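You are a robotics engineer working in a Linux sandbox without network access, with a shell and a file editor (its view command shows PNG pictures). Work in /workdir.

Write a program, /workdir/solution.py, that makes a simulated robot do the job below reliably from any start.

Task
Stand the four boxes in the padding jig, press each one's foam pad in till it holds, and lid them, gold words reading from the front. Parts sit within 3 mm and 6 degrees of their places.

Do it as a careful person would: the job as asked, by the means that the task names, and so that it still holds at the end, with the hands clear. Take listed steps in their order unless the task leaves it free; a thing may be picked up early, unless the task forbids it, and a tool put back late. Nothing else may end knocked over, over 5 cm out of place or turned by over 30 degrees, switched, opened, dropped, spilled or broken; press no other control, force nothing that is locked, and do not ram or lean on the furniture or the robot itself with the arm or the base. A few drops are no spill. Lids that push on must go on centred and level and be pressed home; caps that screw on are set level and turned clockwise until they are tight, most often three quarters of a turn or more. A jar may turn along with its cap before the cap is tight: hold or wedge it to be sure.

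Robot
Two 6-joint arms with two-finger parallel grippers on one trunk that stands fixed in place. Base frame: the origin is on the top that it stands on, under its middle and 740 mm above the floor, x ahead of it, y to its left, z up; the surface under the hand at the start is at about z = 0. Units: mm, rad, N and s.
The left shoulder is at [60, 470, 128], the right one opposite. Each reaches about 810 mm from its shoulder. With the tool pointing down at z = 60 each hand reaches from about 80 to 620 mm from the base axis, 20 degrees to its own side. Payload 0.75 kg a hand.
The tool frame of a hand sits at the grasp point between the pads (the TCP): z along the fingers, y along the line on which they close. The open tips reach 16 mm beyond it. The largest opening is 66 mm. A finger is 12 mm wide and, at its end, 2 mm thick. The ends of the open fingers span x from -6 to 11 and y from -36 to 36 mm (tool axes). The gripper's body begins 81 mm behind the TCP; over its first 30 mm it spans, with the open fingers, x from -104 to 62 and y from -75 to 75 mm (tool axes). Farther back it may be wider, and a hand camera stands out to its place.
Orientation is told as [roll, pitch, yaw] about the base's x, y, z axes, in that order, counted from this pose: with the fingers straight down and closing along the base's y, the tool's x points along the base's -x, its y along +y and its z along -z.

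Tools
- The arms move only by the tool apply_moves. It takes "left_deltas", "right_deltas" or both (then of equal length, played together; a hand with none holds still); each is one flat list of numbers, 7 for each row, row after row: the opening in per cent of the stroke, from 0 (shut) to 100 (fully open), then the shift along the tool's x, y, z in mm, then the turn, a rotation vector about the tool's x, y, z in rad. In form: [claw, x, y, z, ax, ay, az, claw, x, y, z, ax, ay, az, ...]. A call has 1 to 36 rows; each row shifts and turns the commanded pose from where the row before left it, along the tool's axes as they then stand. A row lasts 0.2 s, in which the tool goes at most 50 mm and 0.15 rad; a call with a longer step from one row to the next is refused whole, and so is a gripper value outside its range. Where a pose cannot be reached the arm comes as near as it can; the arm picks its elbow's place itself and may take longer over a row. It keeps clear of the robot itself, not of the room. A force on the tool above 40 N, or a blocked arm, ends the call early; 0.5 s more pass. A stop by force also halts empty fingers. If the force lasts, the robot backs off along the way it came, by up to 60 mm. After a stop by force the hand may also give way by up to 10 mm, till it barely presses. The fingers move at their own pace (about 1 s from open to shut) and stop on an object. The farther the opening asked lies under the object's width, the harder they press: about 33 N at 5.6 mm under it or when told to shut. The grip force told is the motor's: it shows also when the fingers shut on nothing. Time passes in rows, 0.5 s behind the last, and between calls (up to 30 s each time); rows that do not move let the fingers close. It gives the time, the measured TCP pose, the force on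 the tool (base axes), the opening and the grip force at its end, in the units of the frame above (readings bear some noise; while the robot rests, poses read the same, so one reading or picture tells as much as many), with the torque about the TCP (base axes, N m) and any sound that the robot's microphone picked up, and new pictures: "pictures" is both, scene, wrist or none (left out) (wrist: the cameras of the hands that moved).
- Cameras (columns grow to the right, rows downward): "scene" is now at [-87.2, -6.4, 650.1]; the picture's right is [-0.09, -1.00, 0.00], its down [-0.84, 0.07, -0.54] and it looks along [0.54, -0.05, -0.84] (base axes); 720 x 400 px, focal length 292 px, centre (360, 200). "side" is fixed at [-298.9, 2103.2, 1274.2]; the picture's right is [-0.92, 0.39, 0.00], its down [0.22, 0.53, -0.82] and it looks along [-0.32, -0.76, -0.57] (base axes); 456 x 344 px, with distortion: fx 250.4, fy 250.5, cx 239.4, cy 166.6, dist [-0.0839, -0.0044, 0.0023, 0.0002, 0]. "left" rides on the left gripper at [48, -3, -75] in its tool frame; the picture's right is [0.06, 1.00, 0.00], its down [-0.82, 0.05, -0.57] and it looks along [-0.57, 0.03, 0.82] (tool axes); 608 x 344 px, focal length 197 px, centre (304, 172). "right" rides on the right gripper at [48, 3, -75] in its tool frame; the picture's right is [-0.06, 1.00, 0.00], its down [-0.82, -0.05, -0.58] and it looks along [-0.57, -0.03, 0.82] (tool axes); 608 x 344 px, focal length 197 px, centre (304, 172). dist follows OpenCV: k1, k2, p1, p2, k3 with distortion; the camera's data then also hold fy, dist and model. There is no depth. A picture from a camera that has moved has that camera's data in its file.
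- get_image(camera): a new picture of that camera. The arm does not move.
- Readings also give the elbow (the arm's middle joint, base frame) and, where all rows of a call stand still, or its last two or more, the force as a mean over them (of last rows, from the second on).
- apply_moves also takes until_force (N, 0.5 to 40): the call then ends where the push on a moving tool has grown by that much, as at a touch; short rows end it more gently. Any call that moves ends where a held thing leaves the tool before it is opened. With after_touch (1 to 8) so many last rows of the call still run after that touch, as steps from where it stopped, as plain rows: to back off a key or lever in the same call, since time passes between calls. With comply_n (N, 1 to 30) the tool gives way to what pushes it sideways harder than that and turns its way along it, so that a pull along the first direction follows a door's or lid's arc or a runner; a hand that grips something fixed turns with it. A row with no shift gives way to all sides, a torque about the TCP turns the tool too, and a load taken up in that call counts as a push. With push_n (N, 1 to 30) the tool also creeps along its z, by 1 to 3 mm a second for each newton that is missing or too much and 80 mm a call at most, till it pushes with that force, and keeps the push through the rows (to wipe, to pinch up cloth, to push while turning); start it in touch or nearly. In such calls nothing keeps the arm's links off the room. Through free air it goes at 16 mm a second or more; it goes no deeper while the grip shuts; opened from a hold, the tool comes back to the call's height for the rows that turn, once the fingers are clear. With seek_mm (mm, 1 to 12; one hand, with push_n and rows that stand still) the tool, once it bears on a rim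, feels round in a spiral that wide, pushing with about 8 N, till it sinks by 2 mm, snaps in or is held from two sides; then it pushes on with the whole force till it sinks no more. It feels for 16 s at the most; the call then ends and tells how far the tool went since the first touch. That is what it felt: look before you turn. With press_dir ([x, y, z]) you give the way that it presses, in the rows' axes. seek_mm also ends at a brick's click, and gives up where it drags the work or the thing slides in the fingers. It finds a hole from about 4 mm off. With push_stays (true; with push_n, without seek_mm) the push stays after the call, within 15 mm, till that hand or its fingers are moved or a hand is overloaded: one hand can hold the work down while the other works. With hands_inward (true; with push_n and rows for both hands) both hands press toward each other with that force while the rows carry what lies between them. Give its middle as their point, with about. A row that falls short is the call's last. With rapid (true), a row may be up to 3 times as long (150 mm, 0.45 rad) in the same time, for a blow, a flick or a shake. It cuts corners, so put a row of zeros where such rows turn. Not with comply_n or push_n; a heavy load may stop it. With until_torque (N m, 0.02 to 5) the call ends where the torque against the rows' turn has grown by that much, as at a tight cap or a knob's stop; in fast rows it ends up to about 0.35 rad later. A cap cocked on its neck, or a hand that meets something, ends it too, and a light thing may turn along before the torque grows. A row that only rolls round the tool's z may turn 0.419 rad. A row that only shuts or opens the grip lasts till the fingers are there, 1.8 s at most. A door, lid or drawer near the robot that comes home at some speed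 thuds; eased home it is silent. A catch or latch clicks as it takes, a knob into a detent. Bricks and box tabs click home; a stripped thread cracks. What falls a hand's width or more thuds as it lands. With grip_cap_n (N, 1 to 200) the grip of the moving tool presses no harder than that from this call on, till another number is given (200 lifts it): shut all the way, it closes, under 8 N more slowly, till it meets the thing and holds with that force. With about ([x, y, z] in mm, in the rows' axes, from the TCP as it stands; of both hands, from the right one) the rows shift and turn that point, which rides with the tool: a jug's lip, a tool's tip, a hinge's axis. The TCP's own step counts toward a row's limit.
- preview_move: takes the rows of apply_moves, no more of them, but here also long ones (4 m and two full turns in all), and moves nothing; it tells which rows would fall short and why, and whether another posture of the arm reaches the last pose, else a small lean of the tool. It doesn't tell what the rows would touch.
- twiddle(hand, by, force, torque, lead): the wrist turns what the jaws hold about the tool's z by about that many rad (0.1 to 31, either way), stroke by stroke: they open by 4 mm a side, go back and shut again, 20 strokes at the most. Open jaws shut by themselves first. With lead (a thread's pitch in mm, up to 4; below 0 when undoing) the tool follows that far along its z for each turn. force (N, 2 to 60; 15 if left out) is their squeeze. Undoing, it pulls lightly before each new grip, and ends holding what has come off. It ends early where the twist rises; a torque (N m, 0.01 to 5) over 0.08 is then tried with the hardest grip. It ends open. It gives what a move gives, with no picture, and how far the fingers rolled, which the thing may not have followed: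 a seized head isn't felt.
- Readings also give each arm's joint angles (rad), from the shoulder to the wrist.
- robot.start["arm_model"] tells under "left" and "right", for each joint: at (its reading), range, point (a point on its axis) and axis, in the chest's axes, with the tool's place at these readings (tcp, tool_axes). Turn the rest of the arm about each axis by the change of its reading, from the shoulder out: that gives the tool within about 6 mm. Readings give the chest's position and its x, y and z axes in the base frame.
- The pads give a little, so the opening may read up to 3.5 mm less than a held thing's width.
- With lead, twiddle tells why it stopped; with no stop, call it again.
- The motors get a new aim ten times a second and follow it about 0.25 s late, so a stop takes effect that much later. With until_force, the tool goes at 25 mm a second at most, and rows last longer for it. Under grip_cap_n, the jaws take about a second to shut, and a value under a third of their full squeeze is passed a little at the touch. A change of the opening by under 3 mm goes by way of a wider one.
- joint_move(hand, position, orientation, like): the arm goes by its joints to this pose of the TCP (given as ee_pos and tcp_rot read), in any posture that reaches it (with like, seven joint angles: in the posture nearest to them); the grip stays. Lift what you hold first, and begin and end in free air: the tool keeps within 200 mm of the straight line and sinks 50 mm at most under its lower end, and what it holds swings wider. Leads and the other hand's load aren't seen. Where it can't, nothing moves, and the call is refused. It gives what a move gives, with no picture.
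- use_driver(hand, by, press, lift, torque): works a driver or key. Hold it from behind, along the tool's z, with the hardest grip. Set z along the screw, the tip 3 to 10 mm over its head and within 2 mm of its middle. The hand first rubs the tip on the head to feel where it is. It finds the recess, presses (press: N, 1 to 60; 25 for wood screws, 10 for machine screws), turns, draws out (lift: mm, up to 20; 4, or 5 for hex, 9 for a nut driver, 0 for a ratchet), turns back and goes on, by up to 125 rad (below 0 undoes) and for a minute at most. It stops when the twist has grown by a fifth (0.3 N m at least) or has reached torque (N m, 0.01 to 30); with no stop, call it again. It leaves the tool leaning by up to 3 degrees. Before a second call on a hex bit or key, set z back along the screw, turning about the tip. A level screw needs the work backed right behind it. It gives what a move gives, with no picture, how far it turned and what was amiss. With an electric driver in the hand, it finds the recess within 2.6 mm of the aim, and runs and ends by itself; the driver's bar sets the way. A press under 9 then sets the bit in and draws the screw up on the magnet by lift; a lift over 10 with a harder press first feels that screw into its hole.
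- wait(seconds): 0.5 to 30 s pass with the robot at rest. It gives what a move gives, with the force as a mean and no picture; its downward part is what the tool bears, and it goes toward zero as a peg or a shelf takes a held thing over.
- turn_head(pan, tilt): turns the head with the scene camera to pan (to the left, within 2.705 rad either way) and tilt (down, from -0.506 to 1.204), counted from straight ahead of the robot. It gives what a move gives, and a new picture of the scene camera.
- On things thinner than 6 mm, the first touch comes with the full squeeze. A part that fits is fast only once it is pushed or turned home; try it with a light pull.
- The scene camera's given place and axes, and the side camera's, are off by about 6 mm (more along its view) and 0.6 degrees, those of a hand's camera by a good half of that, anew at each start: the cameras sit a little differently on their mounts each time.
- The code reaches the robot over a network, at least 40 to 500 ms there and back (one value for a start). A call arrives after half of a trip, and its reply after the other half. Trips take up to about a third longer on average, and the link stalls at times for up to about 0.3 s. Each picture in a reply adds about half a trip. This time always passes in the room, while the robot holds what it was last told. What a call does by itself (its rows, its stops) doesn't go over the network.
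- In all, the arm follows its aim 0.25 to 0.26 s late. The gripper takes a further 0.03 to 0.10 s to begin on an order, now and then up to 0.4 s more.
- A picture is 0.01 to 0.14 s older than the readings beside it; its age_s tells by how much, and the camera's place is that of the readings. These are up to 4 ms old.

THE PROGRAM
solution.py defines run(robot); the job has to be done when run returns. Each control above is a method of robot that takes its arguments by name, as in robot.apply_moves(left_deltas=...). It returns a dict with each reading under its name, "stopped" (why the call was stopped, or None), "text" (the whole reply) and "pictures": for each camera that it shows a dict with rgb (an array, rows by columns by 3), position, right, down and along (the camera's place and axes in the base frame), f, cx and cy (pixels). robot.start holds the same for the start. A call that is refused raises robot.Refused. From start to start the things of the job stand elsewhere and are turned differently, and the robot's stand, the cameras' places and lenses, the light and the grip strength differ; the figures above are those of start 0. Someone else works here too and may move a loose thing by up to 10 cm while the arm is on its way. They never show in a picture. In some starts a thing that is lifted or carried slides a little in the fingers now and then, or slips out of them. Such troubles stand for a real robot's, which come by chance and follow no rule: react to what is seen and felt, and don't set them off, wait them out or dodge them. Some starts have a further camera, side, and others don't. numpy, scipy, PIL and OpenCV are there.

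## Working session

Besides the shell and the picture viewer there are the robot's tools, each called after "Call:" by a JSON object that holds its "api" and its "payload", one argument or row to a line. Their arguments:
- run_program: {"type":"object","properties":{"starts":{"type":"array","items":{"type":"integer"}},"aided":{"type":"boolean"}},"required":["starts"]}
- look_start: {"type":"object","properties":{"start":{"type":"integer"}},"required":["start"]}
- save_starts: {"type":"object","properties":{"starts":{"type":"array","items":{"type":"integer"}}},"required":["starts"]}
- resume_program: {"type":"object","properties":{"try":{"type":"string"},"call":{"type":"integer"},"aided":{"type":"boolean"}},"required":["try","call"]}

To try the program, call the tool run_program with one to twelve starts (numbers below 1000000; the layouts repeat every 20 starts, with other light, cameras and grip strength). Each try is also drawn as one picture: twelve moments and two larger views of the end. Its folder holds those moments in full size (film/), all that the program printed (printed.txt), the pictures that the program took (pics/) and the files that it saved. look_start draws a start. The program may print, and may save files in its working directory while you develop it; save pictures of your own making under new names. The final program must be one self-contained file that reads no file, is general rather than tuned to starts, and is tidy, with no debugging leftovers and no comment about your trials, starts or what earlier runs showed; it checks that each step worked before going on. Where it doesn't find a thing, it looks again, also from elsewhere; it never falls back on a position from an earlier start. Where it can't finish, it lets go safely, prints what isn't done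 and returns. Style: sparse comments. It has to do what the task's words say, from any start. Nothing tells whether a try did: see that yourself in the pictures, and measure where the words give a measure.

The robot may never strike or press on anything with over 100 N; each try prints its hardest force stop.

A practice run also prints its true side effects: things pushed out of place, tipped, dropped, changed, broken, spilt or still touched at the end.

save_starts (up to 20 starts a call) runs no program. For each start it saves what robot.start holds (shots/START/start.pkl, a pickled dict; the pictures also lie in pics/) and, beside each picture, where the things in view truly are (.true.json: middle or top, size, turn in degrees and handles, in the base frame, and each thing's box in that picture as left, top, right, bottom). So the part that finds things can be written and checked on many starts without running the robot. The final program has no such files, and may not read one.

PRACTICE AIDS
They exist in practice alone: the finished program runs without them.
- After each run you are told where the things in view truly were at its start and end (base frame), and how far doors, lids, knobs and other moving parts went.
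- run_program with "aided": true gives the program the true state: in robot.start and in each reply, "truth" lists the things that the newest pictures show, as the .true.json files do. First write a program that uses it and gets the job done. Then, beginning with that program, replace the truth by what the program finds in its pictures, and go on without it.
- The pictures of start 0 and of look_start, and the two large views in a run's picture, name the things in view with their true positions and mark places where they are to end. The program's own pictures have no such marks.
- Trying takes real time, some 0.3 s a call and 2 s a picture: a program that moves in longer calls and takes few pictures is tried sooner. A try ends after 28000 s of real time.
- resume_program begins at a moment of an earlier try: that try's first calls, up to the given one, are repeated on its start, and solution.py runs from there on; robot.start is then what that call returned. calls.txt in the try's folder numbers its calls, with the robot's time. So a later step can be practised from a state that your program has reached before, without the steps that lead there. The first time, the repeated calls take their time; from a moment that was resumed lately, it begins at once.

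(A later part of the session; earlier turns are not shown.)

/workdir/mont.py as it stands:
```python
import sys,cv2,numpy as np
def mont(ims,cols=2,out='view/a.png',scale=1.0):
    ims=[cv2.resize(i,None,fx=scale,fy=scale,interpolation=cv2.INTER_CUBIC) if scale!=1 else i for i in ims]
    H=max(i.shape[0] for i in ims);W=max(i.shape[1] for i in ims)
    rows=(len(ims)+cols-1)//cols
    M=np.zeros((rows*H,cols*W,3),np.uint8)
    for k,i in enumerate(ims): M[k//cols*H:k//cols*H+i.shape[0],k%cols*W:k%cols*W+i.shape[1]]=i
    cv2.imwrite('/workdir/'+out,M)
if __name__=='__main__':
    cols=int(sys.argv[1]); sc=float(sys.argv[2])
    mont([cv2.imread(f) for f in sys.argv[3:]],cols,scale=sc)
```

```bash
cd /workdir; ls; ls dev runs; cat solution.py
```

```text
dev
mont.py
pics
runs
shots
solution.py
start0
view
dev:
fing.py
fing2.py
fing3.py
jigmeasure.py
p1_base.py
p2_vision.py
p3_arm.py
p4_find.py
t1.py
t2.py
t3.py
t4.py
t5.py
util.py

runs:
002_start8
003_start0
004_start20
004_start21
004_start22
004_start23
004_start24
004_start25
004_start26
004_start27
004_start28
004_start29
005_start0
import glob,pickle,sys
for _f in sorted(glob.glob('/workdir/dev/p[0-4]_*.py')): exec(compile(open(_f).read(),_f,'exec'))
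def run(robot):
    h='left'; LOG=[]
    ch=Chain(robot.start['arm_model'][h],frame(np.eye(3),robot.start['chest position']))
    r=robot.joint_move(hand=h,position=[300,150,200],orientation=[0,0,0])
    S={'cmd':frame(DOWN,[300,150,200])}
    def play(tag,poses,**k):
        rows=[]
        for T in poses:
            d=inv(S['cmd'])@T; rows+=[100,*d[:3,3],*turn_of(d[:3,:3])]; S['cmd']=T
        r=robot.apply_moves(left_deltas=[float(x) for x in rows],**k); LOG.append((tag,S['cmd'],r)); return r
    def line(A,B,n): return [nudged(A,gap(A,B)*(i+1)/n) for i in range(n)]
    q=np.array(r[h+'_joint angles'])[JOINTS]
    rng=np.random.default_rng(0)
    for base in ([355,-5,80],[270,85,80]):
        play('go',line(S['cmd'],frame(DOWN,np.add(base,[0,0,30])),10))
        for method in ('dir','dither'):
            for i in range(7):
                G=frame(turn(Z*rng.uniform(-1.5,1.5)*DEG)@DOWN,np.add(base,[*rng.uniform(-3,3,2),0]))
                q,_=ch.inverse(G,q); J=ch.forward(q)[1]
                s=np.sign(np.linalg.solve(J,[0,0,-1,0,0,0])); s[[0,3,5]]=1
                if method=='dir':
                    pre=nudged(G,-J@(s*np.array([15,45,40,20,25,35])*1e-3))
                    path=line(S['cmd'],pre,3)+[pre]+line(pre,G,4)
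                else:
                    a=J@(s*np.array([14,32,32,16,20,25])*1e-3)
                    path=[nudged(G,-a*f) for f in (1,1,-.8,-.8,.62,.62,-.46,-.46,.32,.32,-.2,-.2,.1,.1,0)]
                play(method,path,pictures='wrist')
                play(method+'down',line(G,shifted(G,-12*Z),4),pictures='wrist')
    pickle.dump((robot.start,LOG),open('log.pkl','wb'))
```

```bash
cd /workdir; cat dev/p1_base.py dev/p2_vision.py dev/p3_arm.py
```

```text
"""Stands four jewellery boxes in their jig, presses in the pads and puts on the lids."""
import cv2
import numpy as np
from scipy.spatial.transform import Rotation

X, Y, Z = np.eye(3)
DEG = np.pi / 180
DOWN = np.diag([-1.0, 1.0, -1.0])

# Width, length, height. A lid's words stand upright toward its +y.
SIZES = {
    ('ring', 'box'): (50, 50, 34), ('earring', 'box'): (50, 80, 28),
    ('ring', 'pad'): (45, 45, 18), ('earring', 'pad'): (45, 75, 16),
    ('ring', 'lid'): (55.3, 55.3, 20), ('earring', 'lid'): (55.3, 85.3, 16),
    ('', 'jig'): (190, 194.2, 16),
}
POCKETS = [('earring', -45, 39.5), ('earring', 45, 39.5), ('ring', -45, -52.3), ('ring', 45, -52.3)]
POCKET_PLAY = 4.3
POCKET_DEPTH = 8.0
WALL = 2.0


def unit(v):
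    return v / np.linalg.norm(v, axis=-1, keepdims=True)


def turn(vector):
    return cv2.Rodrigues(np.asarray(vector, float))[0]


def turn_of(R):
    return Rotation.from_matrix(R).as_rotvec()


def frame(R=np.eye(3), p=(0, 0, 0)):
    T = np.eye(4)
    T[:3, :3], T[:3, 3] = R, p
    return T


def inv(T):
    return frame(T[:3, :3].T, -T[:3, :3].T @ T[:3, 3])


def carry(T, points):
    return np.asarray(points, float) @ T[:3, :3].T + T[:3, 3]


def shifted(T, d):
    return frame(T[:3, :3], T[:3, 3] + d)


def nudged(T, step):
    return frame(turn(step[3:]) @ T[:3, :3], T[:3, 3] + step[:3])


def gap(A, B):
    """The shift and the turn that take A to B."""
    return np.r_[B[:3, 3] - A[:3, 3], turn_of(B[:3, :3] @ A[:3, :3].T)]


def ramp(v, a, b):
    return np.clip((v - a) / (b - a), 0, 1)


def wrap(angle, period=2 * np.pi):
    return (angle + period / 2) % period - period / 2


# ---------------------------------------------------------------- models

RED, WOOD, DARK = range(3)
CORNERS = np.array([[x, y, z] for x in (-1, 1) for y in (-1, 1) for z in (-1, 1)], float)


def edge_points(a, b, face1, face2, pocket=False, spacing=2.0):
    """Rows of: point, tangent, the normals of the two faces that meet there, pocket flag."""
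    length = np.linalg.norm(b - a)
    t = np.linspace(1.5, length - 1.5, max(2, int(length / spacing))) / length
    rest = np.r_[(b - a) / length, face1, face2, pocket]
    return np.c_[a + t[:, None] * (b - a), np.tile(rest, (len(t), 1))]


def rim_points(centre, half, up, pocket=False):
    rows = []
    for across, along in ((X, Y), (Y, X)):
        for s in (-1, 1):
            mid = centre + s * across * (across[:2] @ half)
            reach = along * (along[:2] @ half)
            rows.append(edge_points(mid - reach, mid + reach, up, -s * across, pocket))
    return rows


class Part:
    def __init__(self, style, kind, pose):
        self.style, self.kind, self.pose = style, kind, pose
        self.size = np.array(SIZES[style, kind], float)
        self.half = h = self.size / 2
        self.colour = {'pad': DARK, 'jig': WOOD}.get(kind, RED)
        self.mouth = {'box': 1, 'lid': -1}.get(kind, 0)
        self.spread = np.zeros(6)
        self.held = False
        rows = []
        for i in range(3):
            e, f, g = np.roll(np.eye(3), -i, 0)
            for s in (-1, 1):
                for t in (-1, 1):
                    mid = (s * f + t * g) * h
                    rows.append(edge_points(mid - e * h, mid + e * h, s * f, t * g))
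        self.solids = [(np.zeros(3), h)]
        if self.mouth:
            rows += rim_points(self.mouth * Z * h, h[:2] - WALL, self.mouth * Z)
            self.solids = [(n * (h - WALL / 2), h + abs(n) * (WALL / 2 - h))
                           for n in (X, -X, Y, -Y, -self.mouth * Z)]
        if kind == 'jig':
            for name, x, y in POCKETS:
                opening = (np.array(SIZES[name, 'box'][:2]) + POCKET_PLAY) / 2
                rows += rim_points(np.array([x, y, h[2]]), opening, Z, True)
        self.edges = np.vstack(rows)

    def __str__(self):
        return f'{self.style} {self.kind}'.strip()

    @property
    def p(self):
        return self.pose[:3, 3]

    @property
    def R(self):
        return self.pose[:3, :3]

    def corners(self):
        return carry(self.pose, CORNERS * self.half)

    def hides(self, eye, points, grow):
        back = inv(self.pose)
        o = carry(back, eye)
        d = carry(back, points) - o
        d[abs(d) < 1e-9] = 1e-9
        hidden = np.zeros(len(points), bool)
        for centre, half in self.solids:
            a, b = (centre - half - grow - o) / d, (centre + half + grow - o) / d
            near, far = np.minimum(a, b).max(1), np.maximum(a, b).min(1)
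            hidden |= (near < far) & (near > 0) & (near < 1)
        return hidden


# ---------------------------------------------------------------- pictures

def sample(image, uv):
    uv = np.asarray(uv, np.float32) - np.float32(0.5)
    return cv2.remap(image, uv[..., 0], uv[..., 1], cv2.INTER_LINEAR, borderMode=cv2.BORDER_REPLICATE)


def colour_classes(rgb):
    """How red, how wooden (or golden) and how dark each pixel is."""
    r, g, b = cv2.split(rgb)
    red = ramp((r - g) / (r + g + 10), 0.2, 0.34) * ramp(r - g, 10, 22)
    wood = ramp((g - b) / (g + b + 10), 0.07, 0.13) * ramp(g - b, 8, 16) * ramp(r - g, -6, 4) * (1 - red)
    dark = ramp(np.maximum(np.maximum(r, g), b), 85, 55) * (1 - red) * (1 - wood)
    return cv2.merge([red, wood, dark])


class View:
    def __init__(self, picture):
        rgb = picture['rgb'].astype(np.float32)
        few = rgb[::4, ::4].reshape(-1, 3)
        top = few.max(1)
        grey = few[(top > 75) & (top < 240) & (few.min(1) > 0.74 * top)]
        if len(grey) > 200:
            tone = np.median(grey, 0)
            rgb = rgb * np.clip(150 / tone.mean(), 0.7, 1.4) * (tone.mean() / tone) ** 0.8
        self.rgb = rgb.astype(np.float32)
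        self.classes = colour_classes(cv2.GaussianBlur(self.rgb, (0, 0), 0.5))
        r, g, b = cv2.split(self.rgb)
        self.gold = ramp((g - b) / (r + 20), 0.04, 0.22) * ramp(r - b, 25, 50)
        self.f = picture['f']
        self.centre = np.array([picture['cx'], picture['cy']])
        self.shape = rgb.shape[:2]
        axes = np.stack([picture['right'], picture['down'], picture['along']], 1)
        self.pose = frame(Rotation.from_matrix(axes).as_matrix(), picture['position'])
        self.blind = np.zeros(self.shape, np.uint8)

    @property
    def eye(self):
        return self.pose[:3, 3]

    def project(self, points):
        c = (np.asarray(points, float) - self.eye) @ self.pose[:3, :3]
        return self.f * c[..., :2] / np.maximum(c[..., 2:], 1) + self.centre

    def rays(self, uv):
        xy = (np.asarray(uv, float) - self.centre) / self.f
        return np.concatenate([xy, np.ones_like(xy[..., :1])], -1) @ self.pose[:3, :3].T

    def on_plane(self, uv, z):
        d = self.rays(uv)
        return self.eye + d * (z - self.eye[2]) / np.minimum(d[..., 2:], -1e-3)

    def open_at(self, uv, margin=3):
        h, w = self.shape
        inside = (uv > margin).all(1) & (uv < (w - margin, h - margin)).all(1)
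        u, v = np.clip(uv, 0, (w - 1, h - 1)).astype(int).T
        return inside & (self.blind[v, u] == 0)

    def move(self, pose, parts):
        for part in parts:
            if part.held:
                part.pose = pose @ inv(self.pose) @ part.pose
        self.pose = pose


class Outline:
    """The points on a part's edges that a view should show, with their normals in the picture."""

    def __init__(self, view, part, others):
        e = part.edges
        points = carry(part.pose, e[:, :3])
        tangent, f1, f2 = (e[:, i:i + 3] @ part.R.T for i in (3, 6, 9))
        to_eye = unit(view.eye - points)
        c1, c2 = (f1 * to_eye).sum(1), (f2 * to_eye).sum(1)
        pocket = e[:, 12] > 0
        crease = (c1 > 0) & (c2 > 0) & ~pocket
        uv = view.project(points)
        keep = ((c1 > 0) | (c2 > 0)) & view.open_at(uv) & ((points - view.eye) @ view.pose[:3, 2] > 20)
        scale = view.f / np.linalg.norm(view.eye - points, axis=1)
        keep &= ~crease | (np.minimum(c1, c2) * part.size.min() * scale > 5)
        if part.mouth:
            on_rim = (e[:, 2] * part.mouth > part.half[2] - 0.1)
            keep &= ~(crease & on_rim)
        if pocket.any():
            keep &= ~pocket | (scale > 0.6)
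        index = np.flatnonzero(keep)
        for other in [part] + [o for o in others if o is not part]:
            if len(index) and not (other.kind == 'jig' and (other is part or part.held)):
                near_points = points[index] + to_eye[index] * (0.3 if other is part else 2.5)
                index = index[~other.hides(view.eye, near_points, -0.1 if other is part else 1.2)]
        self.part, self.local = part, e[index, :3]
        self.pocket, self.crease = pocket[index], crease[index]
        self.uv = uv[index]
        along = view.project(points[index] + tangent[index]) - self.uv
        self.weight = np.minimum(1, np.linalg.norm(along, axis=1) * 2 / 3)
        self.along = unit(along + 1e-9)
        self.normal = self.along[:, ::-1] * (1, -1)
        inward = -np.where(((c1 > c2) | pocket)[:, None], f2, f1)[index]
        side = ((view.project(points[index] + inward) - self.uv) * self.normal).sum(1)
        self.normal *= np.where(side > 0, -1, 1)[:, None]

    def search(self, view, reach):
        """For each point the nearest fitting edge along the normal: its offset and its quality."""
        k = np.arange(-reach - 4, reach + 4.01, 0.5)
        line = self.uv[:, None] + k[None, :, None] * self.normal[:, None]
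        rgb = sum(sample(view.rgb, line + s * self.along[:, None]) for s in (-1, 0, 1)) / 3
        classes = sample(view.classes, line)
        own = classes[..., self.part.colour]
        n = len(k)

        def at(a, px):
            return a[:, 8 + int(2 * px):n - 8 + int(2 * px)]

        light = rgb.sum(2) + 20
        step = at(light, -1) / at(light, 1) - 1
        both = at(own, -2) * at(own, 2)
        contrast = np.linalg.norm(at(rgb, -1.5) - at(rgb, 1.5), axis=2)
        fit = np.maximum(at(own, -1), at(own, -2)) * (1 - at(own, 2)) * ramp(contrast, 10, 30)
        if self.part.colour == WOOD:
            fit = fit * (1 - at(classes[..., RED], 2)) * (1 - at(classes[..., DARK], 2))
        even = ramp(abs(at(light, -1.5) / at(light, -4) - 1), 0.2, 0.06)
        fit = np.where(self.pocket[:, None], both * ramp(step, 0.03, 0.16) * even, fit)
        fit = np.where(self.crease[:, None], both * ramp(abs(step), 0.06, 0.3), fit)
        slope = np.linalg.norm(at(rgb, -0.5) - at(rgb, 0.5), axis=2)
        offsets = k[8:-8]
        merit = fit * np.sqrt(slope) * np.exp(-0.5 * (offsets / reach) ** 2)
        best = merit.argmax(1)
        row = np.arange(len(best))
        window = best[:, None] + 8 + np.arange(-4, 5)
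        profile = rgb[row[:, None], window]
        change = (np.diff(profile, axis=1) * (profile[:, -2] - profile[:, 1])[:, None]).sum(2)
        change = np.maximum(change - 0.25 * change.max(1, keepdims=True), 0) + 1e-9
        fine = change @ np.arange(-1.75, 1.8, 0.5) / change.sum(1)
        quality = fit[row, best] * np.where(self.crease, 0.3, np.where(self.pocket, 0.6, 1))
        return offsets[best] + fine, quality


def shift_scores(view, outlines, reach, stride):
    """How well the outlines match the colours for each shift of the picture."""
    steps = np.arange(-reach, reach + 0.1, stride)
    shifts = np.stack(np.meshgrid(steps, steps), -1).reshape(-1, 2)
    score = np.zeros(len(shifts))
    for o in outlines:
        use = np.flatnonzero(~o.pocket & ~o.crease)[::2]
        if len(use):
            mask = np.ascontiguousarray(view.classes[..., o.part.colour]) * (view.blind == 0)
            uv, n = o.uv[use, None] + shifts, max(1.5, stride) * o.normal[use, None]
            score += o.weight[use] @ np.maximum(sample(mask, uv - n) - sample(mask, uv + n), -0.3)
    return shifts, score


def aim_view(view, parts, reach):
    """Turns the view till the standing parts roughly lie on their colours."""
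    start, best = view.pose, (-np.inf, view.pose)
    for yaw in (0, -2.5 * DEG, 2.5 * DEG):
        view.move(nudged(start, np.r_[0, 0, 0, 0, 0, yaw]), parts)
        shifts, score = shift_scores(view, [Outline(view, p, parts) for p in parts if not p.held], reach, 2)
        score *= 1 - 0.15 * (shifts ** 2).sum(1) / reach ** 2 - abs(yaw)
        du, dv = shifts[score.argmax()] / view.f / 1.15
        if score.max() > best[0]:
            best = score.max(), view.pose @ frame(turn([dv, -du, 0]))
    view.move(best[1], parts)


def fit_edges(view, parts, spread, reaches=(6, 4, 2.5, 2), only=None):
    """Fits the view's pose (within spread) and those of the parts (within theirs) to the edges.

    Leaves in each part how much of its outline was looked for, and the share that was found.
    """
    used = parts if only is None else only
    prior = np.concatenate([spread] + [p.spread for p in used])
    free = prior > 0
    moved = np.zeros(len(prior))
    for reach in reaches:
        found = []
        for i, part in enumerate(used):
            o = Outline(view, part, parts)
            part.shown, part.found = 0.0, 0.0
            if len(o.uv) > 3:
                offset, quality = o.search(view, reach)
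                found.append((i, o, o.uv + offset[:, None] * o.normal, quality))
        for _ in range(3):
            H = np.diag(1 / np.maximum(prior, 1e-6) ** 2)
            g = -H @ moved
            for i, o, target, quality in found:
                part = o.part
                points = carry(part.pose, o.local)
                c = (points - view.eye) @ view.pose[:3, :3]
                miss = ((target - view.project(points)) * o.normal).sum(1)
                a = np.c_[o.normal, -(o.normal * c[:, :2]).sum(1) / c[:, 2]] * view.f / c[:, 2:]
                a = a @ view.pose[:3, :3].T
                J = np.c_[-a, -np.cross(points - view.eye, a), a, np.cross(points - part.p, a)]
                J[:, :6] *= not part.held
                w = o.weight * quality / (1 + (miss / (0.3 * reach)) ** 2) ** 2
                where = np.r_[0:6, 6 * i + 6:6 * i + 12]
                H[np.ix_(where, where)] += (J.T * w) @ J
                g[where] += (J.T * w) @ miss
                plain = o.weight * ~o.crease * ~o.pocket
                part.shown = plain.sum()
                part.found = plain @ ((abs(miss) < 1.2) & (quality > 0.3)) / max(part.shown, 1e-6)
            step = np.zeros(len(prior))
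            covariance = np.linalg.inv(H[np.ix_(free, free)])
            step[free] = covariance @ g[free]
            moved += step
            for i, part in enumerate(used):
                part.pose = nudged(part.pose, step[6 * i + 6:6 * i + 12])
            view.move(nudged(view.pose, step[:6]), parts)
    doubt = np.zeros(len(prior))
    doubt[free] = np.sqrt(np.diag(covariance))
    view.doubt = doubt[:6]
    for i, part in enumerate(used):
        part.doubt = doubt[6 * i + 6:6 * i + 12]
    view.found = found


# ---------------------------------------------------------------- kinematics

JOINTS = [0, 1, 3, 4, 5, 6]


class Chain:
    def __init__(self, model, chest):
        self.at, self.limits, self.points, self.axes = (
            np.array(model[key], float)[JOINTS] for key in ('at', 'range', 'point', 'axis'))
        self.axes = unit(self.axes)
        self.tool = frame(Rotation.from_matrix(np.array(model['tool_axes']).T).as_matrix(), model['tcp'])
        self.chest = chest

    def forward(self, q):
        T, axes, points = self.chest, [], []
        for axis, point, angle in zip(self.axes, self.points, q - self.at):
            axes.append(T[:3, :3] @ axis)
            points.append(carry(T, point))
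            R = turn(axis * angle)
            T = T @ frame(R, point - R @ point)
        T = T @ self.tool
        return T, np.c_[np.cross(axes, T[:3, 3] - points), axes].T, np.array(points)

    def inverse(self, goal, q):
        """The joint angles near q for a pose, and the error that is left (mm)."""
        weights = np.r_[1, 1, 1, 200, 200, 200]
        for _ in range(40):
            T, J, _ = self.forward(q)
            error, J = gap(T, goal) * weights, J * weights[:, None]
            if np.linalg.norm(error) < 0.02:
                break
            step = np.linalg.solve(J.T @ J + 9 * np.eye(6), J.T @ error)
            q = np.clip(q + step * min(1, 0.4 / abs(step).max()), *self.limits.T)
        return q, np.linalg.norm(error)
```

```bash
cd /workdir; cat dev/p4_find.py dev/util.py dev/fing3.py dev/fing2.py
```

```text
# ---------------------------------------------------------------- finding things

LINING_DEPTH = 12.0
BENCH = ((55, 600), (-530, 530))


def rests(style, kind):
    """The ways a part can lie: its tilt, and the yaw after which it looks the same."""
    flat = np.pi / 2 if style == 'ring' else np.pi
    ways = [(np.eye(3), flat)]
    if kind != 'pad':
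        ways.append((turn(Y * np.pi), flat))
    ways.append((turn(Y * np.pi / 2), np.pi if kind == 'pad' else 2 * np.pi))
    if (style, kind) == ('earring', 'box'):
        ways.append((turn(X * np.pi / 2), 2 * np.pi))
    return ways


def lying(part, R, xy):
    return frame(R, (xy[0], xy[1], abs(R[2]) @ part.half))


def fill(view, points, origin, size, fine=3):
    image = np.zeros((size[1] * fine, size[0] * fine), np.uint8)
    uv = np.clip(((view.project(points) - origin) * fine - 0.5) * 8, -1e6, 1e6)
    cv2.fillConvexPoly(image, cv2.convexHull(uv.astype(np.int32)), 255, cv2.LINE_8, 3)
    return image


def sketch(view, part, origin, size):
    """The part's silhouette in a window of the picture, and where in it its own colour shows."""
    whole = own = fill(view, part.corners(), origin, size)
    if part.mouth and carry(inv(part.pose), view.eye)[2] * part.mouth > part.half[2]:
        square = CORNERS[::2] * np.r_[part.half[:2] - WALL, 0]
        rim, lining = (fill(view, carry(part.pose, square + Z * part.mouth * (part.half[2] - depth)), origin, size)
                       for depth in (0, LINING_DEPTH))
        face = fill(view, part.corners()[CORNERS[:, 2] == part.mouth], origin, size)
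        own = np.where(face, 150, whole).astype(np.uint8) & ~(rim & lining)
    return [cv2.resize(m, tuple(size), interpolation=cv2.INTER_AREA).astype(np.float32) / 255 for m in (whole, own)]


def window(image, origin, size):
    shift = np.float32([[1, 0, -origin[0]], [0, 1, -origin[1]]])
    return cv2.warpAffine(image, shift, tuple(size), flags=cv2.INTER_NEAREST)


def box_round(uv, margin):
    origin = np.floor(uv.min(0) - margin).astype(int)
    return origin, (np.ceil(uv.max(0) + margin).astype(int) - origin).tolist()


def gold_on(view, part):
    """A lid's top, 1 mm to the pixel, rows along its y: how golden it is."""
    x, y = np.meshgrid(np.arange(-22.0, 23), np.arange(-22.0, 23))
    uv = view.project(carry(part.pose, np.stack([x, y, 0 * x + part.half[2]], -1)))
    return sample(view.gold, uv) * view.open_at(uv.reshape(-1, 2), 0).reshape(x.shape)


def soften(image):
    return cv2.GaussianBlur(image, (0, 0), 0.7)


def likeness(view, part, shown, usable):
    """How much of its colour in the picture the part explains, and how much it should."""
    origin, size = box_round(view.project(part.corners()), 4)
    whole, own = sketch(view, part, origin, size)
    own = soften(own)
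    seen, usable = window(shown, origin, size), window(usable, origin, size)
    halo = cv2.dilate(whole, np.ones((5, 5))) * (1 - own) ** 2
    if own.sum() < 0.75 * whole.sum():
        own *= np.clip((usable * own * seen).sum() / ((usable * own ** 2).sum() + 1e-6), 0.7, 1.3)
    score = (usable * (own * (2 * seen - own) - 0.3 * halo * seen ** 2)).sum()
    if part.colour == RED:
        pixel = np.linalg.norm(part.p - view.eye) / view.f
        gold = (window(view.gold, origin, size) * cv2.erode(whole, np.ones((5, 5)))).sum() * pixel ** 2
        if (gold > 30) != (part.kind == 'lid' and part.R[2, 2] > 0.9):
            score *= 0.6
    return score, (usable * own ** 2).sum() + 1e-6


def best_part(view, shown, usable, blob, kinds, others):
    """The part that best explains a blob of colour, or None."""
    uv = np.argwhere(blob)[:, ::-1] + 0.5
    middle = view.on_plane(uv.mean(0), 15)
    guesses = []
    for style, kind in kinds:
        part = Part(style, kind, np.eye(4))
        for tilt, period in rests(style, kind):
            tries = []
            for yaw in np.arange(0, period - 0.01, 10 * DEG):
                part.pose = lying(part, turn(Z * yaw) @ tilt, middle)
                origin, size = box_round(view.project(part.corners()), 3)
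                whole, own = sketch(view, part, origin, size)
                own = soften(own)
                corner, span = box_round(uv, np.array(size) * 0.6)
                halo = cv2.dilate(whole, np.ones((5, 5))) * (1 - own) ** 2
                seen, use = window(shown, corner, span), window(usable, corner, span)
                score = (cv2.matchTemplate(seen * use, 2 * own - 0.3 * halo, cv2.TM_CCORR)
                         - cv2.matchTemplate(use, own ** 2, cv2.TM_CCORR))
                _, top, _, place = cv2.minMaxLoc(score)
                xy = view.on_plane(view.project(part.p) + corner + place - origin, part.p[2])
                tries.append((top, style, kind, lying(part, part.R, xy)))
            guesses += sorted(tries, key=lambda g: -g[0])[:3 if period > 4 else 1]
    best, top = None, max(g[0] for g in guesses)
    for score, style, kind, pose in guesses:
        if score > max(0.6 * top, 0):
            part = Part(style, kind, pose)
            part.spread = np.array([6, 6, 0, 0, 0, 0.15])
            rough = likeness(view, part, shown, usable)
            fit_edges(view, others + [part], np.zeros(6), (3, 2), [part])
            score, area = likeness(view, part, shown, usable)
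            if score < 0.9 * rough[0]:
                part.pose, (score, area) = pose, rough
            part.match = score / area
            part.score = score * (1 if part.R[2, 2] > 0.9 or kind == 'box' else 0.85)
            if best is None or part.score > best.score:
                best = part
    return best


def bench_mask(view):
    h, w = view.shape
    p = view.on_plane(np.stack(np.meshgrid(np.arange(w) + 0.5, np.arange(h) + 0.5), -1), 10)
    (x0, x1), (y0, y1) = BENCH
    return p, (p[..., 0] > x0) & (p[..., 0] < x1) & (p[..., 1] > y0) & (p[..., 1] < y1) & (view.blind == 0)


def blobs(mask):
    count, labels, stats, _ = cv2.connectedComponentsWithStats(mask.astype(np.uint8))
    return [labels == i for i in 1 + np.argsort(-stats[1:, cv2.CC_STAT_AREA])[:8]]


def find_jig(view):
    ground, bench = bench_mask(view)
    wood = ((view.classes[..., WOOD] > 0.5) & bench).astype(np.uint8)
    for blob in blobs(cv2.morphologyEx(wood, cv2.MORPH_OPEN, np.ones((3, 3)))):
        centre, sides, angle = cv2.minAreaRect(ground[blob][:, :2].astype(np.float32))
        if 165 < min(sides) and max(sides) < 235:
            jig = Part('', 'jig', np.eye(4))
            jig.pose = lying(jig, turn(Z * (wrap(angle * DEG, np.pi / 2) - np.pi / 2)), centre)
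            jig.spread = np.array([10, 10, 0, 0, 0, 0.1])
            fit_edges(view, [jig], np.zeros(6), (5, 3, 2))
            if jig.found > 0.5:
                return jig
    return None


class Leaflet:
    """The sheet that leans behind the jig: a wedge, with x from its foot backward."""
    HALF_WIDTH, HEIGHT, DEPTH, LEAN = 210, 265, 195, 0.5

    def __init__(self, pose):
        self.pose = pose

    def corners(self):
        return carry(self.pose, [(x, s * (self.HALF_WIDTH + 8), z) for s in (-1, 1) for x, z in
                                 ((-3, 0), (self.HEIGHT * self.LEAN, self.HEIGHT + 15), (self.DEPTH, 0))])

    def distance(self, points):
        x, y, z = carry(inv(self.pose), points).T
        return np.max([(z * self.LEAN - x) * 0.9, abs(y) - self.HALF_WIDTH, z - self.HEIGHT, x - self.DEPTH], 0)


def find_leaflet(view):
    """Looks for the pale sheet's outline."""
    light = soften(view.rgb.min(2))
    w, h, lean = Leaflet.HALF_WIDTH, Leaflet.HEIGHT, Leaflet.LEAN
    up = unit(np.array([lean, 0, 1]))
    rim = [(Y * y, up) for y in np.linspace(15 - w, w - 15, 16)]
    rim += [(np.array([z * lean, s * w, z]), -s * Y) for s in (-1, 1) for z in np.linspace(10, h - 10, 12)]
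    points, inward = np.array(rim).transpose(1, 0, 2)
    places = np.stack(np.meshgrid(np.arange(380, 600, 4.0), np.arange(-300, 300, 5.0), [0]), -1).reshape(-1, 1, 3)
    best = 0.4, None
    for yaw in np.arange(-20, 20.1, 2) * DEG:
        R = turn(Z * yaw)
        inner, outer = (sample(light, view.project(places + (points + s * inward) @ R.T)) for s in (5, -7))
        score = np.clip((inner - outer) / 25, -1, 1).mean(1)
        if score.max() > best[0]:
            best = score.max(), Leaflet(frame(R, places[score.argmax(), 0]))
    return best[1]


def find_parts(view, known, leaflet):
    """The boxes, lids and pads that lie on the bench in a view, besides the known ones."""
    ground, bench = bench_mask(view)
    h, w = view.shape
    r, g, b = cv2.split(view.rgb)
    red = ramp((r - g) / (r + g + 10), 0.03, 0.42) * ramp((g - b) / (abs(r - g) + 1), 0.8, 0.3)
    red = np.maximum(red, np.minimum(cv2.morphologyEx(red, cv2.MORPH_CLOSE, np.ones((7, 7))), 3 * view.gold))
    usable = (view.blind == 0).astype(np.float32)
    if leaflet:
        bench &= fill(view, leaflet.corners(), (0, 0), (w, h), 1) == 0
    for part in known:
        if part.kind != 'jig':
            usable *= 1 - sketch(view, part, (0, 0), (w, h))[0]
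    found = []
    for shown, names in ((red, ('box', 'lid')), (view.classes[..., DARK], ('pad',))):
        kinds = [key for key in SIZES if key[1] in names]
        shown = soften(shown)
        left = (shown > 0.2) & bench
        while True:
            left &= cv2.erode(usable, np.ones((3, 3))) > 0.7
            blob = next(iter(blobs(left)), None)
            if blob is None or blob.sum() < 60:
                break
            part = None
            if np.ptp(ground[blob], axis=0).max() < 280:
                part = best_part(view, shown, usable, blob, kinds, known + found)
            before = left.sum()
            if part and part.match > 0.55 and (part.colour == RED or part.found > 0.6):
                found.append(part)
                usable *= 1 - sketch(view, part, (0, 0), (w, h))[0]
                left &= usable > 0.7
            if left.sum() == before:
                left[blob] = False
    return found


import pickle,sys,json,glob,os,time
sys.path.insert(0,'/workdir')
from mont import mont
for _f in sorted(glob.glob('/workdir/dev/p[0-9]_*.py')): exec(compile(open(_f).read(),_f,'exec'))
np.set_printoptions(precision=2,suppress=True,linewidth=200)
def truth_parts(things):
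    out=[]
    for t in things:
        w=t['name'].split()
        if w[0] not in('ring','earring'): continue
        R=turn(Z*t['yaw']*DEG)
        if t['tilt']>135: R=R@turn(Y*np.pi)
        elif t['tilt']>45: R=R@turn(Y*np.pi/2)
        out.append(Part(w[0],w[-1],frame(R,t['centre'])))
    return out
def draw(view,parts,s=2,found=True):
    im=cv2.resize(np.clip(view.rgb[...,::-1],0,255).astype('u1'),None,fx=s,fy=s,interpolation=cv2.INTER_CUBIC)
    cs,_=cv2.findContours(cv2.resize(view.blind,None,fx=s,fy=s),cv2.RETR_LIST,cv2.CHAIN_APPROX_SIMPLE); cv2.drawContours(im,cs,-1,(255,0,255),1)
    for p in parts:
        o=Outline(view,p,parts)
        for uv,c in zip(o.uv,o.crease):
            cv2.circle(im,tuple(((uv*s-.5)*16).astype(int)),12,(255,255,0) if c else (0,255,0),-1,cv2.LINE_AA,4)
    return im
def read_tcp(r,h): return frame(Rotation.from_euler('xyz',r[h+'_tcp_rot']).as_matrix()@DOWN,r[h+'_ee_pos'])
from util import *
from scipy.optimize import least_squares
from fing2 import nominal
st,L=pickle.load(open('/workdir/runs/003_start0/log.pkl','rb'))
pics=[(tag,c,p,r) for tag,k,r in L for c,p in r.get('pictures',{}).items()]
D=[(0,'right',r['right_gripper_width'],p) for i,(tag,c,p,r) in enumerate(pics) if i in(15,16,18,20)]
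k=1
for s in range(20):
    S=pickle.load(open(f'/workdir/shots/{s}/start.pkl','rb'))
    for h in('left','right'):
        D.append((k,h,66,S['pictures'][h])); k+=1
V=[View(d[3]) for d in D]
for v in V: v.dk=ramp(v.rgb.max(2),100,60).astype('f4')
def cam(h,c):
    R,p=nominal(h); return frame(turn(c[3:])@R,p+c[:3])
# initial lines from picked pixels
def tri(u1,u2,w1=66,w2=46):
    T=cam('right',np.array([3.,0,-4,0,0,0]))
    def r(x): return np.r_[[(lambda c:197*c[:2]/c[2]+(304,172))(carry(inv(T),x-Y*w/2))-u for w,u in((w1,u1),(w2,u2))]].ravel()
    return least_squares(r,[0,0,0]).x
print(tri((245,142),(306,138),66,0),tri((248,157),(266,156)),tri((202,320),(229,318)),tri((0,250),(171,245),66,0),tri((60,195),(200,188),66,0),tri((6,272),(175,264),66,0))
def lines(g,w,s):
    return [(np.array([g[i],s*(w/2+g[i+1]),z0]),np.array([g[i+2],s*(w/2+g[i+3]),z1])) for i,z0,z1 in((0,12,-25),(4,8,-40))]
g=np.array([7,3,16,17,-6,0,-10,2.])
def proj(T,P): c=carry(inv(T),P); return 197*c[...,:2]/c[...,2:]+(304,172)
C=np.zeros((k,6))
def geo(g,c,h,w):
    out=[]
    for s in(-1,1):
        for j,(a,b) in enumerate(lines(g,w,s)):
            uv=proj(cam(h,c),a+np.linspace(0,1,30)[:,None]*(b-a)); d=unit(uv[-1]-uv[0]); n=d[::-1]*(1,-1)
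            if j==0 and n[1]>0 or j==1 and n[0]*s>0: n=-n
            out.append((uv,n))
    return out
def meas(v,uv,n,r):
    kk=np.arange(-r-2,r+2.01,.25); ln=uv[:,None]+kk[None,:,None]*n
    gr=sample(v.rgb,ln).mean(2); d=sample(v.dk,ln)
    G=(gr[:,10:-6]-gr[:,6:-10])*d[:,:-16]*(1-d[:,16:]); b=G.argmax(1)
    return uv+kk[8:-8][b][:,None]*n,(G.max(1)>6)*1.
for it,r in enumerate((14,10,6,4,2.5,2)):
    sel=range(len(D)) if it>1 else range(4)
    if it==2:
        for i in range(4,len(D)):
            def sc(c): return sum((sample(V[i].dk,(uv-2*n)[None])-sample(V[i].dk,(uv+2*n)[None])).sum() for uv,n in geo(g,c,D[i][1],66))
            C[D[i][0]]=max((np.array([x,y,z,0,0,0.]) for x in np.arange(-5,5.1,2) for y in np.arange(-4,4.1,1.3) for z in np.arange(-7,7.1,2)),key=sc)
    M={i:[meas(V[i],uv,n,r) for uv,n in geo(g,C[D[i][0]],D[i][1],D[i][2])] for i in sel}
    def one(i,g,c):
        return np.concatenate([((t-uv)@n)*q for (uv,n),(t,q) in zip(geo(g,c,D[i][1],D[i][2]),M[i])])
    pr=np.array([3,3,3,.006,.006,.006])
    for _ in range(6):
        H=np.zeros((8+6*k,)*2); b=np.zeros(8+6*k)
        H[8:,8:]=np.diag(np.tile(1/pr**2,k)); b[8:]=(C/pr**2).ravel(); H[:8,:8]+=np.eye(8)*.01
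        for i in sel:
            j=D[i][0]; x=np.r_[g,C[j]]; r0=one(i,g,C[j])
            J=np.array([(one(i,(x+e)[:8],(x+e)[8:])-r0)/1e-4 for e in np.eye(14)*1e-4]).T
            w=1/(1+(r0/(r*.3))**2)**2; ix=np.r_[0:8,8+6*j:14+6*j]
            H[np.ix_(ix,ix)]+=(J.T*w)@J; b[ix]+=(J.T*w)@r0
        d=-np.linalg.solve(H,b); g=g+d[:8]; C+=d[8:].reshape(-1,6)
    print(g,C[0],np.median(abs(np.concatenate([one(i,g,C[D[i][0]]) for i in sel]))))
print(C[1:].std(0),C[1::2].mean(0),C[2::2].mean(0), C[2])
ims=[]
for i in (1,2,3,4,8,11):
    im=np.clip(V[i].rgb[...,::-1],0,255).astype('u1').copy()
    for uv,n in geo(g,C[D[i][0]],D[i][1],D[i][2]):
        for u in uv: cv2.circle(im,tuple(((u-.5)*16).astype(int)),10,(0,255,0),-1,cv2.LINE_AA,4)
    ims.append(im[100:])
mont(ims,2)
import pickle,numpy as np,cv2,sys
from scipy.ndimage import map_coordinates
from scipy.optimize import least_squares
def nominal(h):
    s=1 if h=='left' else -1
    al=np.array([-0.5743,0.0344*s,0.8179]); al/=np.linalg.norm(al)
    r=np.array([0.0602*s,0.9982,0]); r-=al*(al@r); r/=np.linalg.norm(r)
    return np.stack([r,np.cross(al,r),al],1), np.array([48,-2.6*s,-74.7])
def line(g,a,b,r=9):
    # dark side to the left of a->b normal
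    a=np.array(a,float);b=np.array(b,float);d=(b-a)/np.linalg.norm(b-a);n=np.array([-d[1],d[0]])
    t=np.linspace(0,1,60);k=np.arange(-r,r+.01,.25)
    P=a+t[:,None,None]*(b-a)+k[None,:,None]*n
    v=map_coordinates(g,[P[...,1]-.5,P[...,0]-.5],order=1)
    return a,b,n,t,k,v
def fit(g,a,b,inside):
    a,b,n,t,k,v=line(g,a,b)
    s=np.sign((np.array(inside)-a)@n)
    G=-s*(v[:,4:]-v[:,:-4]);kk=k[2:-2]
    G=np.clip(G,0,None)*np.exp(-(np.minimum(v[:,4:],v[:,:-4])/90)**4)
    best=max((np.sqrt(map_coordinates(G,[np.arange(60),(o0+(o1-o0)*t-kk[0])*4],order=1)).sum(),o0,o1) for o0 in np.arange(-8,8,.2) for o1 in np.arange(o0-2,o0+2,.2))
    A=np.r_[a+best[1]*n,1];B=np.r_[b+best[2]*n,1]
    return np.cross(A,B),best[0]
def tips(p,h,w=66):
    g=p['rgb'].astype('f4').max(2)
    if h=='left': S=[((236,129),(150,160),(240,147),(196,300),(200,170)),((378,137),(460,176),(371,153),(405,300),(400,180))]
    else: S=[((234,141),(150,175),(241,156),(203,300),(200,190)),((378,131),(460,160),(369,147),(420,300),(410,175))]
    out=[]
    for a,b,c,d,i in S:
        l1,s1=fit(g,a,b,i);l2,s2=fit(g,c,d,i)
        x=np.cross(l1,l2);out.append([*(x[:2]/x[2]),l1[0]/l1[1],l2[1]/l2[0],s1,s2])
    return np.array(out)
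if __name__=='__main__':
  np.set_printoptions(precision=2,suppress=True,linewidth=200)
  for h in ('left','right'):
    A=[]
    for s in range(20):
        st=pickle.load(open(f'/workdir/shots/{s}/start.pkl','rb'))
        A.append(tips(st['pictures'][h],h)); 
        if s<8: print(h,s,A[-1].ravel())
    m=np.median(A,0); print(m, np.std(A,0))
    R,c=nominal(h)
    for sg,r in zip((-1,1),m):
        d=R@np.array([(r[0]-304)/197,(r[1]-172)/197,1]); print(c+d*(sg*33-c[1])/d[1])
```

View /workdir/start0/pics/000_scene.png

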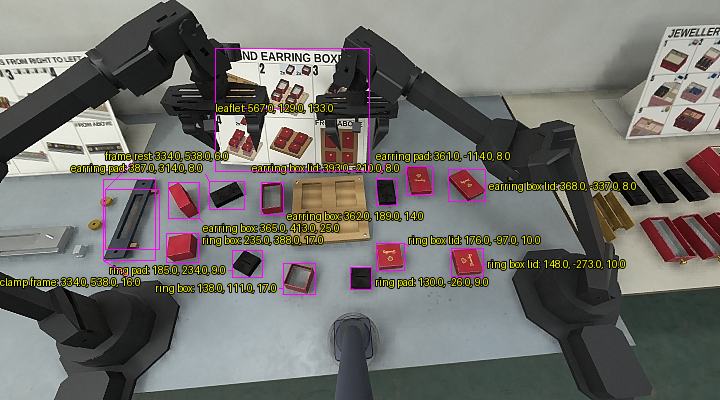

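```bash
cd /workdir; cat shots/0/pics/000_scene.true.json | python3 -c "
import json,sys
d=json.load(sys.stdin)
for t in (d if isinstance(d,list) else d.get('things',d)): print(t)
" | cut -c1-330; head -30 runs/005_start0/calls.txt | cut -c1-250; ls runs/005_start0 runs/005_start0/pics | head -50
```

```text
{'name': 'ring box', 'centre': [138.0, 111.0, 17.0], 'size': [50.0, 50.0, 34.0], 'yaw': -109.0, 'tilt': 0, 'foot_top_z': [0.0, 34.0], 'box': [283, 263, 315, 294]}
{'name': 'ring box lid', 'centre': [176.0, -97.0, 10.0], 'size': [55.0, 55.0, 20.0], 'yaw': 91.0, 'tilt': 0, 'foot_top_z': [0.0, 20.0], 'box': [376, 243, 404, 270]}
{'name': 'ring box', 'centre': [235.0, 388.0, 17.0], 'size': [50.0, 50.0, 34.0], 'yaw': -81.0, 'tilt': 180, 'foot_top_z': [0.0, 34.0], 'box': [166, 233, 198, 262]}
{'name': 'ring box lid', 'centre': [148.0, -273.0, 10.0], 'size': [55.0, 55.0, 20.0], 'yaw': 0.0, 'tilt': 0, 'foot_top_z': [0.0, 20.0], 'box': [451, 248, 483, 276]}
{'name': 'earring box', 'centre': [362.0, 189.0, 14.0], 'size': [50.0, 80.0, 28.0], 'yaw': -86.0, 'tilt': 0, 'foot_top_z': [0.0, 28.0], 'box': [261, 182, 283, 214]}
{'name': 'earring box lid', 'centre': [393.0, -210.0, 8.0], 'size': [55.0, 85.0, 16.0], 'yaw': -91.0, 'tilt': 0, 'foot_top_z': [0.0, 16.0], 'box': [406, 166, 432, 195]}
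{'name': 'earring box', 'centre': [365.0, 413.0, 25.0], 'size': [50.0, 80.0, 28.0], 'yaw': 113.0, 'tilt': 90, 'foot_top_z': [0.0, 50.0], 'box': [168, 182, 199, 218]}
{'name': 'earring box lid', 'centre': [368.0, -337.0, 8.0], 'size': [55.0, 85.0, 16.0], 'yaw': 115.0, 'tilt': 0, 'foot_top_z': [0.0, 16.0], 'box': [448, 169, 485, 201]}
{'name': 'ring pad', 'centre': [185.0, 234.0, 9.0], 'size': [45.0, 45.0, 18.0], 'yaw': -121.0, 'tilt': 0, 'foot_top_z': [0.0, 18.0], 'box': [232, 250, 262, 277]}
{'name': 'ring pad', 'centre': [130.0, -26.0, 9.0], 'size': [45.0, 45.0, 18.0], 'yaw': -97.0, 'tilt': 0, 'foot_top_z': [0.0, 18.0], 'box': [350, 267, 371, 289]}
{'name': 'earring pad', 'centre': [387.0, 314.0, 8.0], 'size': [45.0, 75.0, 16.0], 'yaw': 30.0, 'tilt': 0, 'foot_top_z': [0.0, 16.0], 'box': [209, 181, 244, 209]}
{'name': 'earring pad', 'centre': [361.0, -114.0, 8.0], 'size': [45.0, 75.0, 16.0], 'yaw': -91.0, 'tilt': 0, 'foot_top_z': [0.0, 16.0], 'box': [376, 179, 396, 205]}
{'name': 'leaflet', 'centre': [567.0, 129.0, 133.0], 'size': [420.0, 193.0, 265.0], 'yaw': -98.0, 'tilt': 0, 'foot_top_z': [0.0, 265.0], 'box': [215, 48, 369, 171]}
{'name': 'clamp frame', 'centre': [334.0, 538.0, 16.0], 'size': [228.0, 44.0, 8.0], 'yaw': 0.0, 'tilt': 0, 'foot_top_z': [12.0, 20.0], 'box': [103, 179, 155, 260]}
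{'name': 'frame rest', 'centre': [334.0, 538.0, 6.0], 'size': [70.0, 170.0, 12.0], 'yaw': -90.0, 'tilt': 0, 'foot_top_z': [0.0, 12.0], 'box': [105, 189, 159, 249]}
1 1.2 s joint_move
2 2.9 s apply_moves
3 5.3 s apply_moves
4 7.0 s apply_moves
5 9.5 s apply_moves
6 11.2 s apply_moves
7 13.7 s apply_moves
8 15.5 s apply_moves
9 18.0 s apply_moves
10 19.7 s apply_moves
11 22.2 s apply_moves
12 23.9 s apply_moves
13 26.4 s apply_moves
14 28.1 s apply_moves
15 30.7 s apply_moves
16 32.4 s apply_moves
runs/005_start0:
calls.txt
film
film.png
pics
printed.txt
solution.py

runs/005_start0/pics:
000_left.json
000_left.png
000_right.json
000_right.png
000_scene.json
000_scene.png
000_side.json
000_side.png
003_left.json
003_left.png
005_left.json
005_left.png
006_left.json
006_left.png
007_left.json
007_left.png
009_left.json
009_left.png
010_left.json
010_left.png
011_left.json
011_left.png
013_left.json
013_left.png
014_left.json
014_left.png
015_left.json
015_left.png
017_left.json
017_left.png
018_left.json
018_left.png
019_left.json
019_left.png
021_left.json
021_left.png
```

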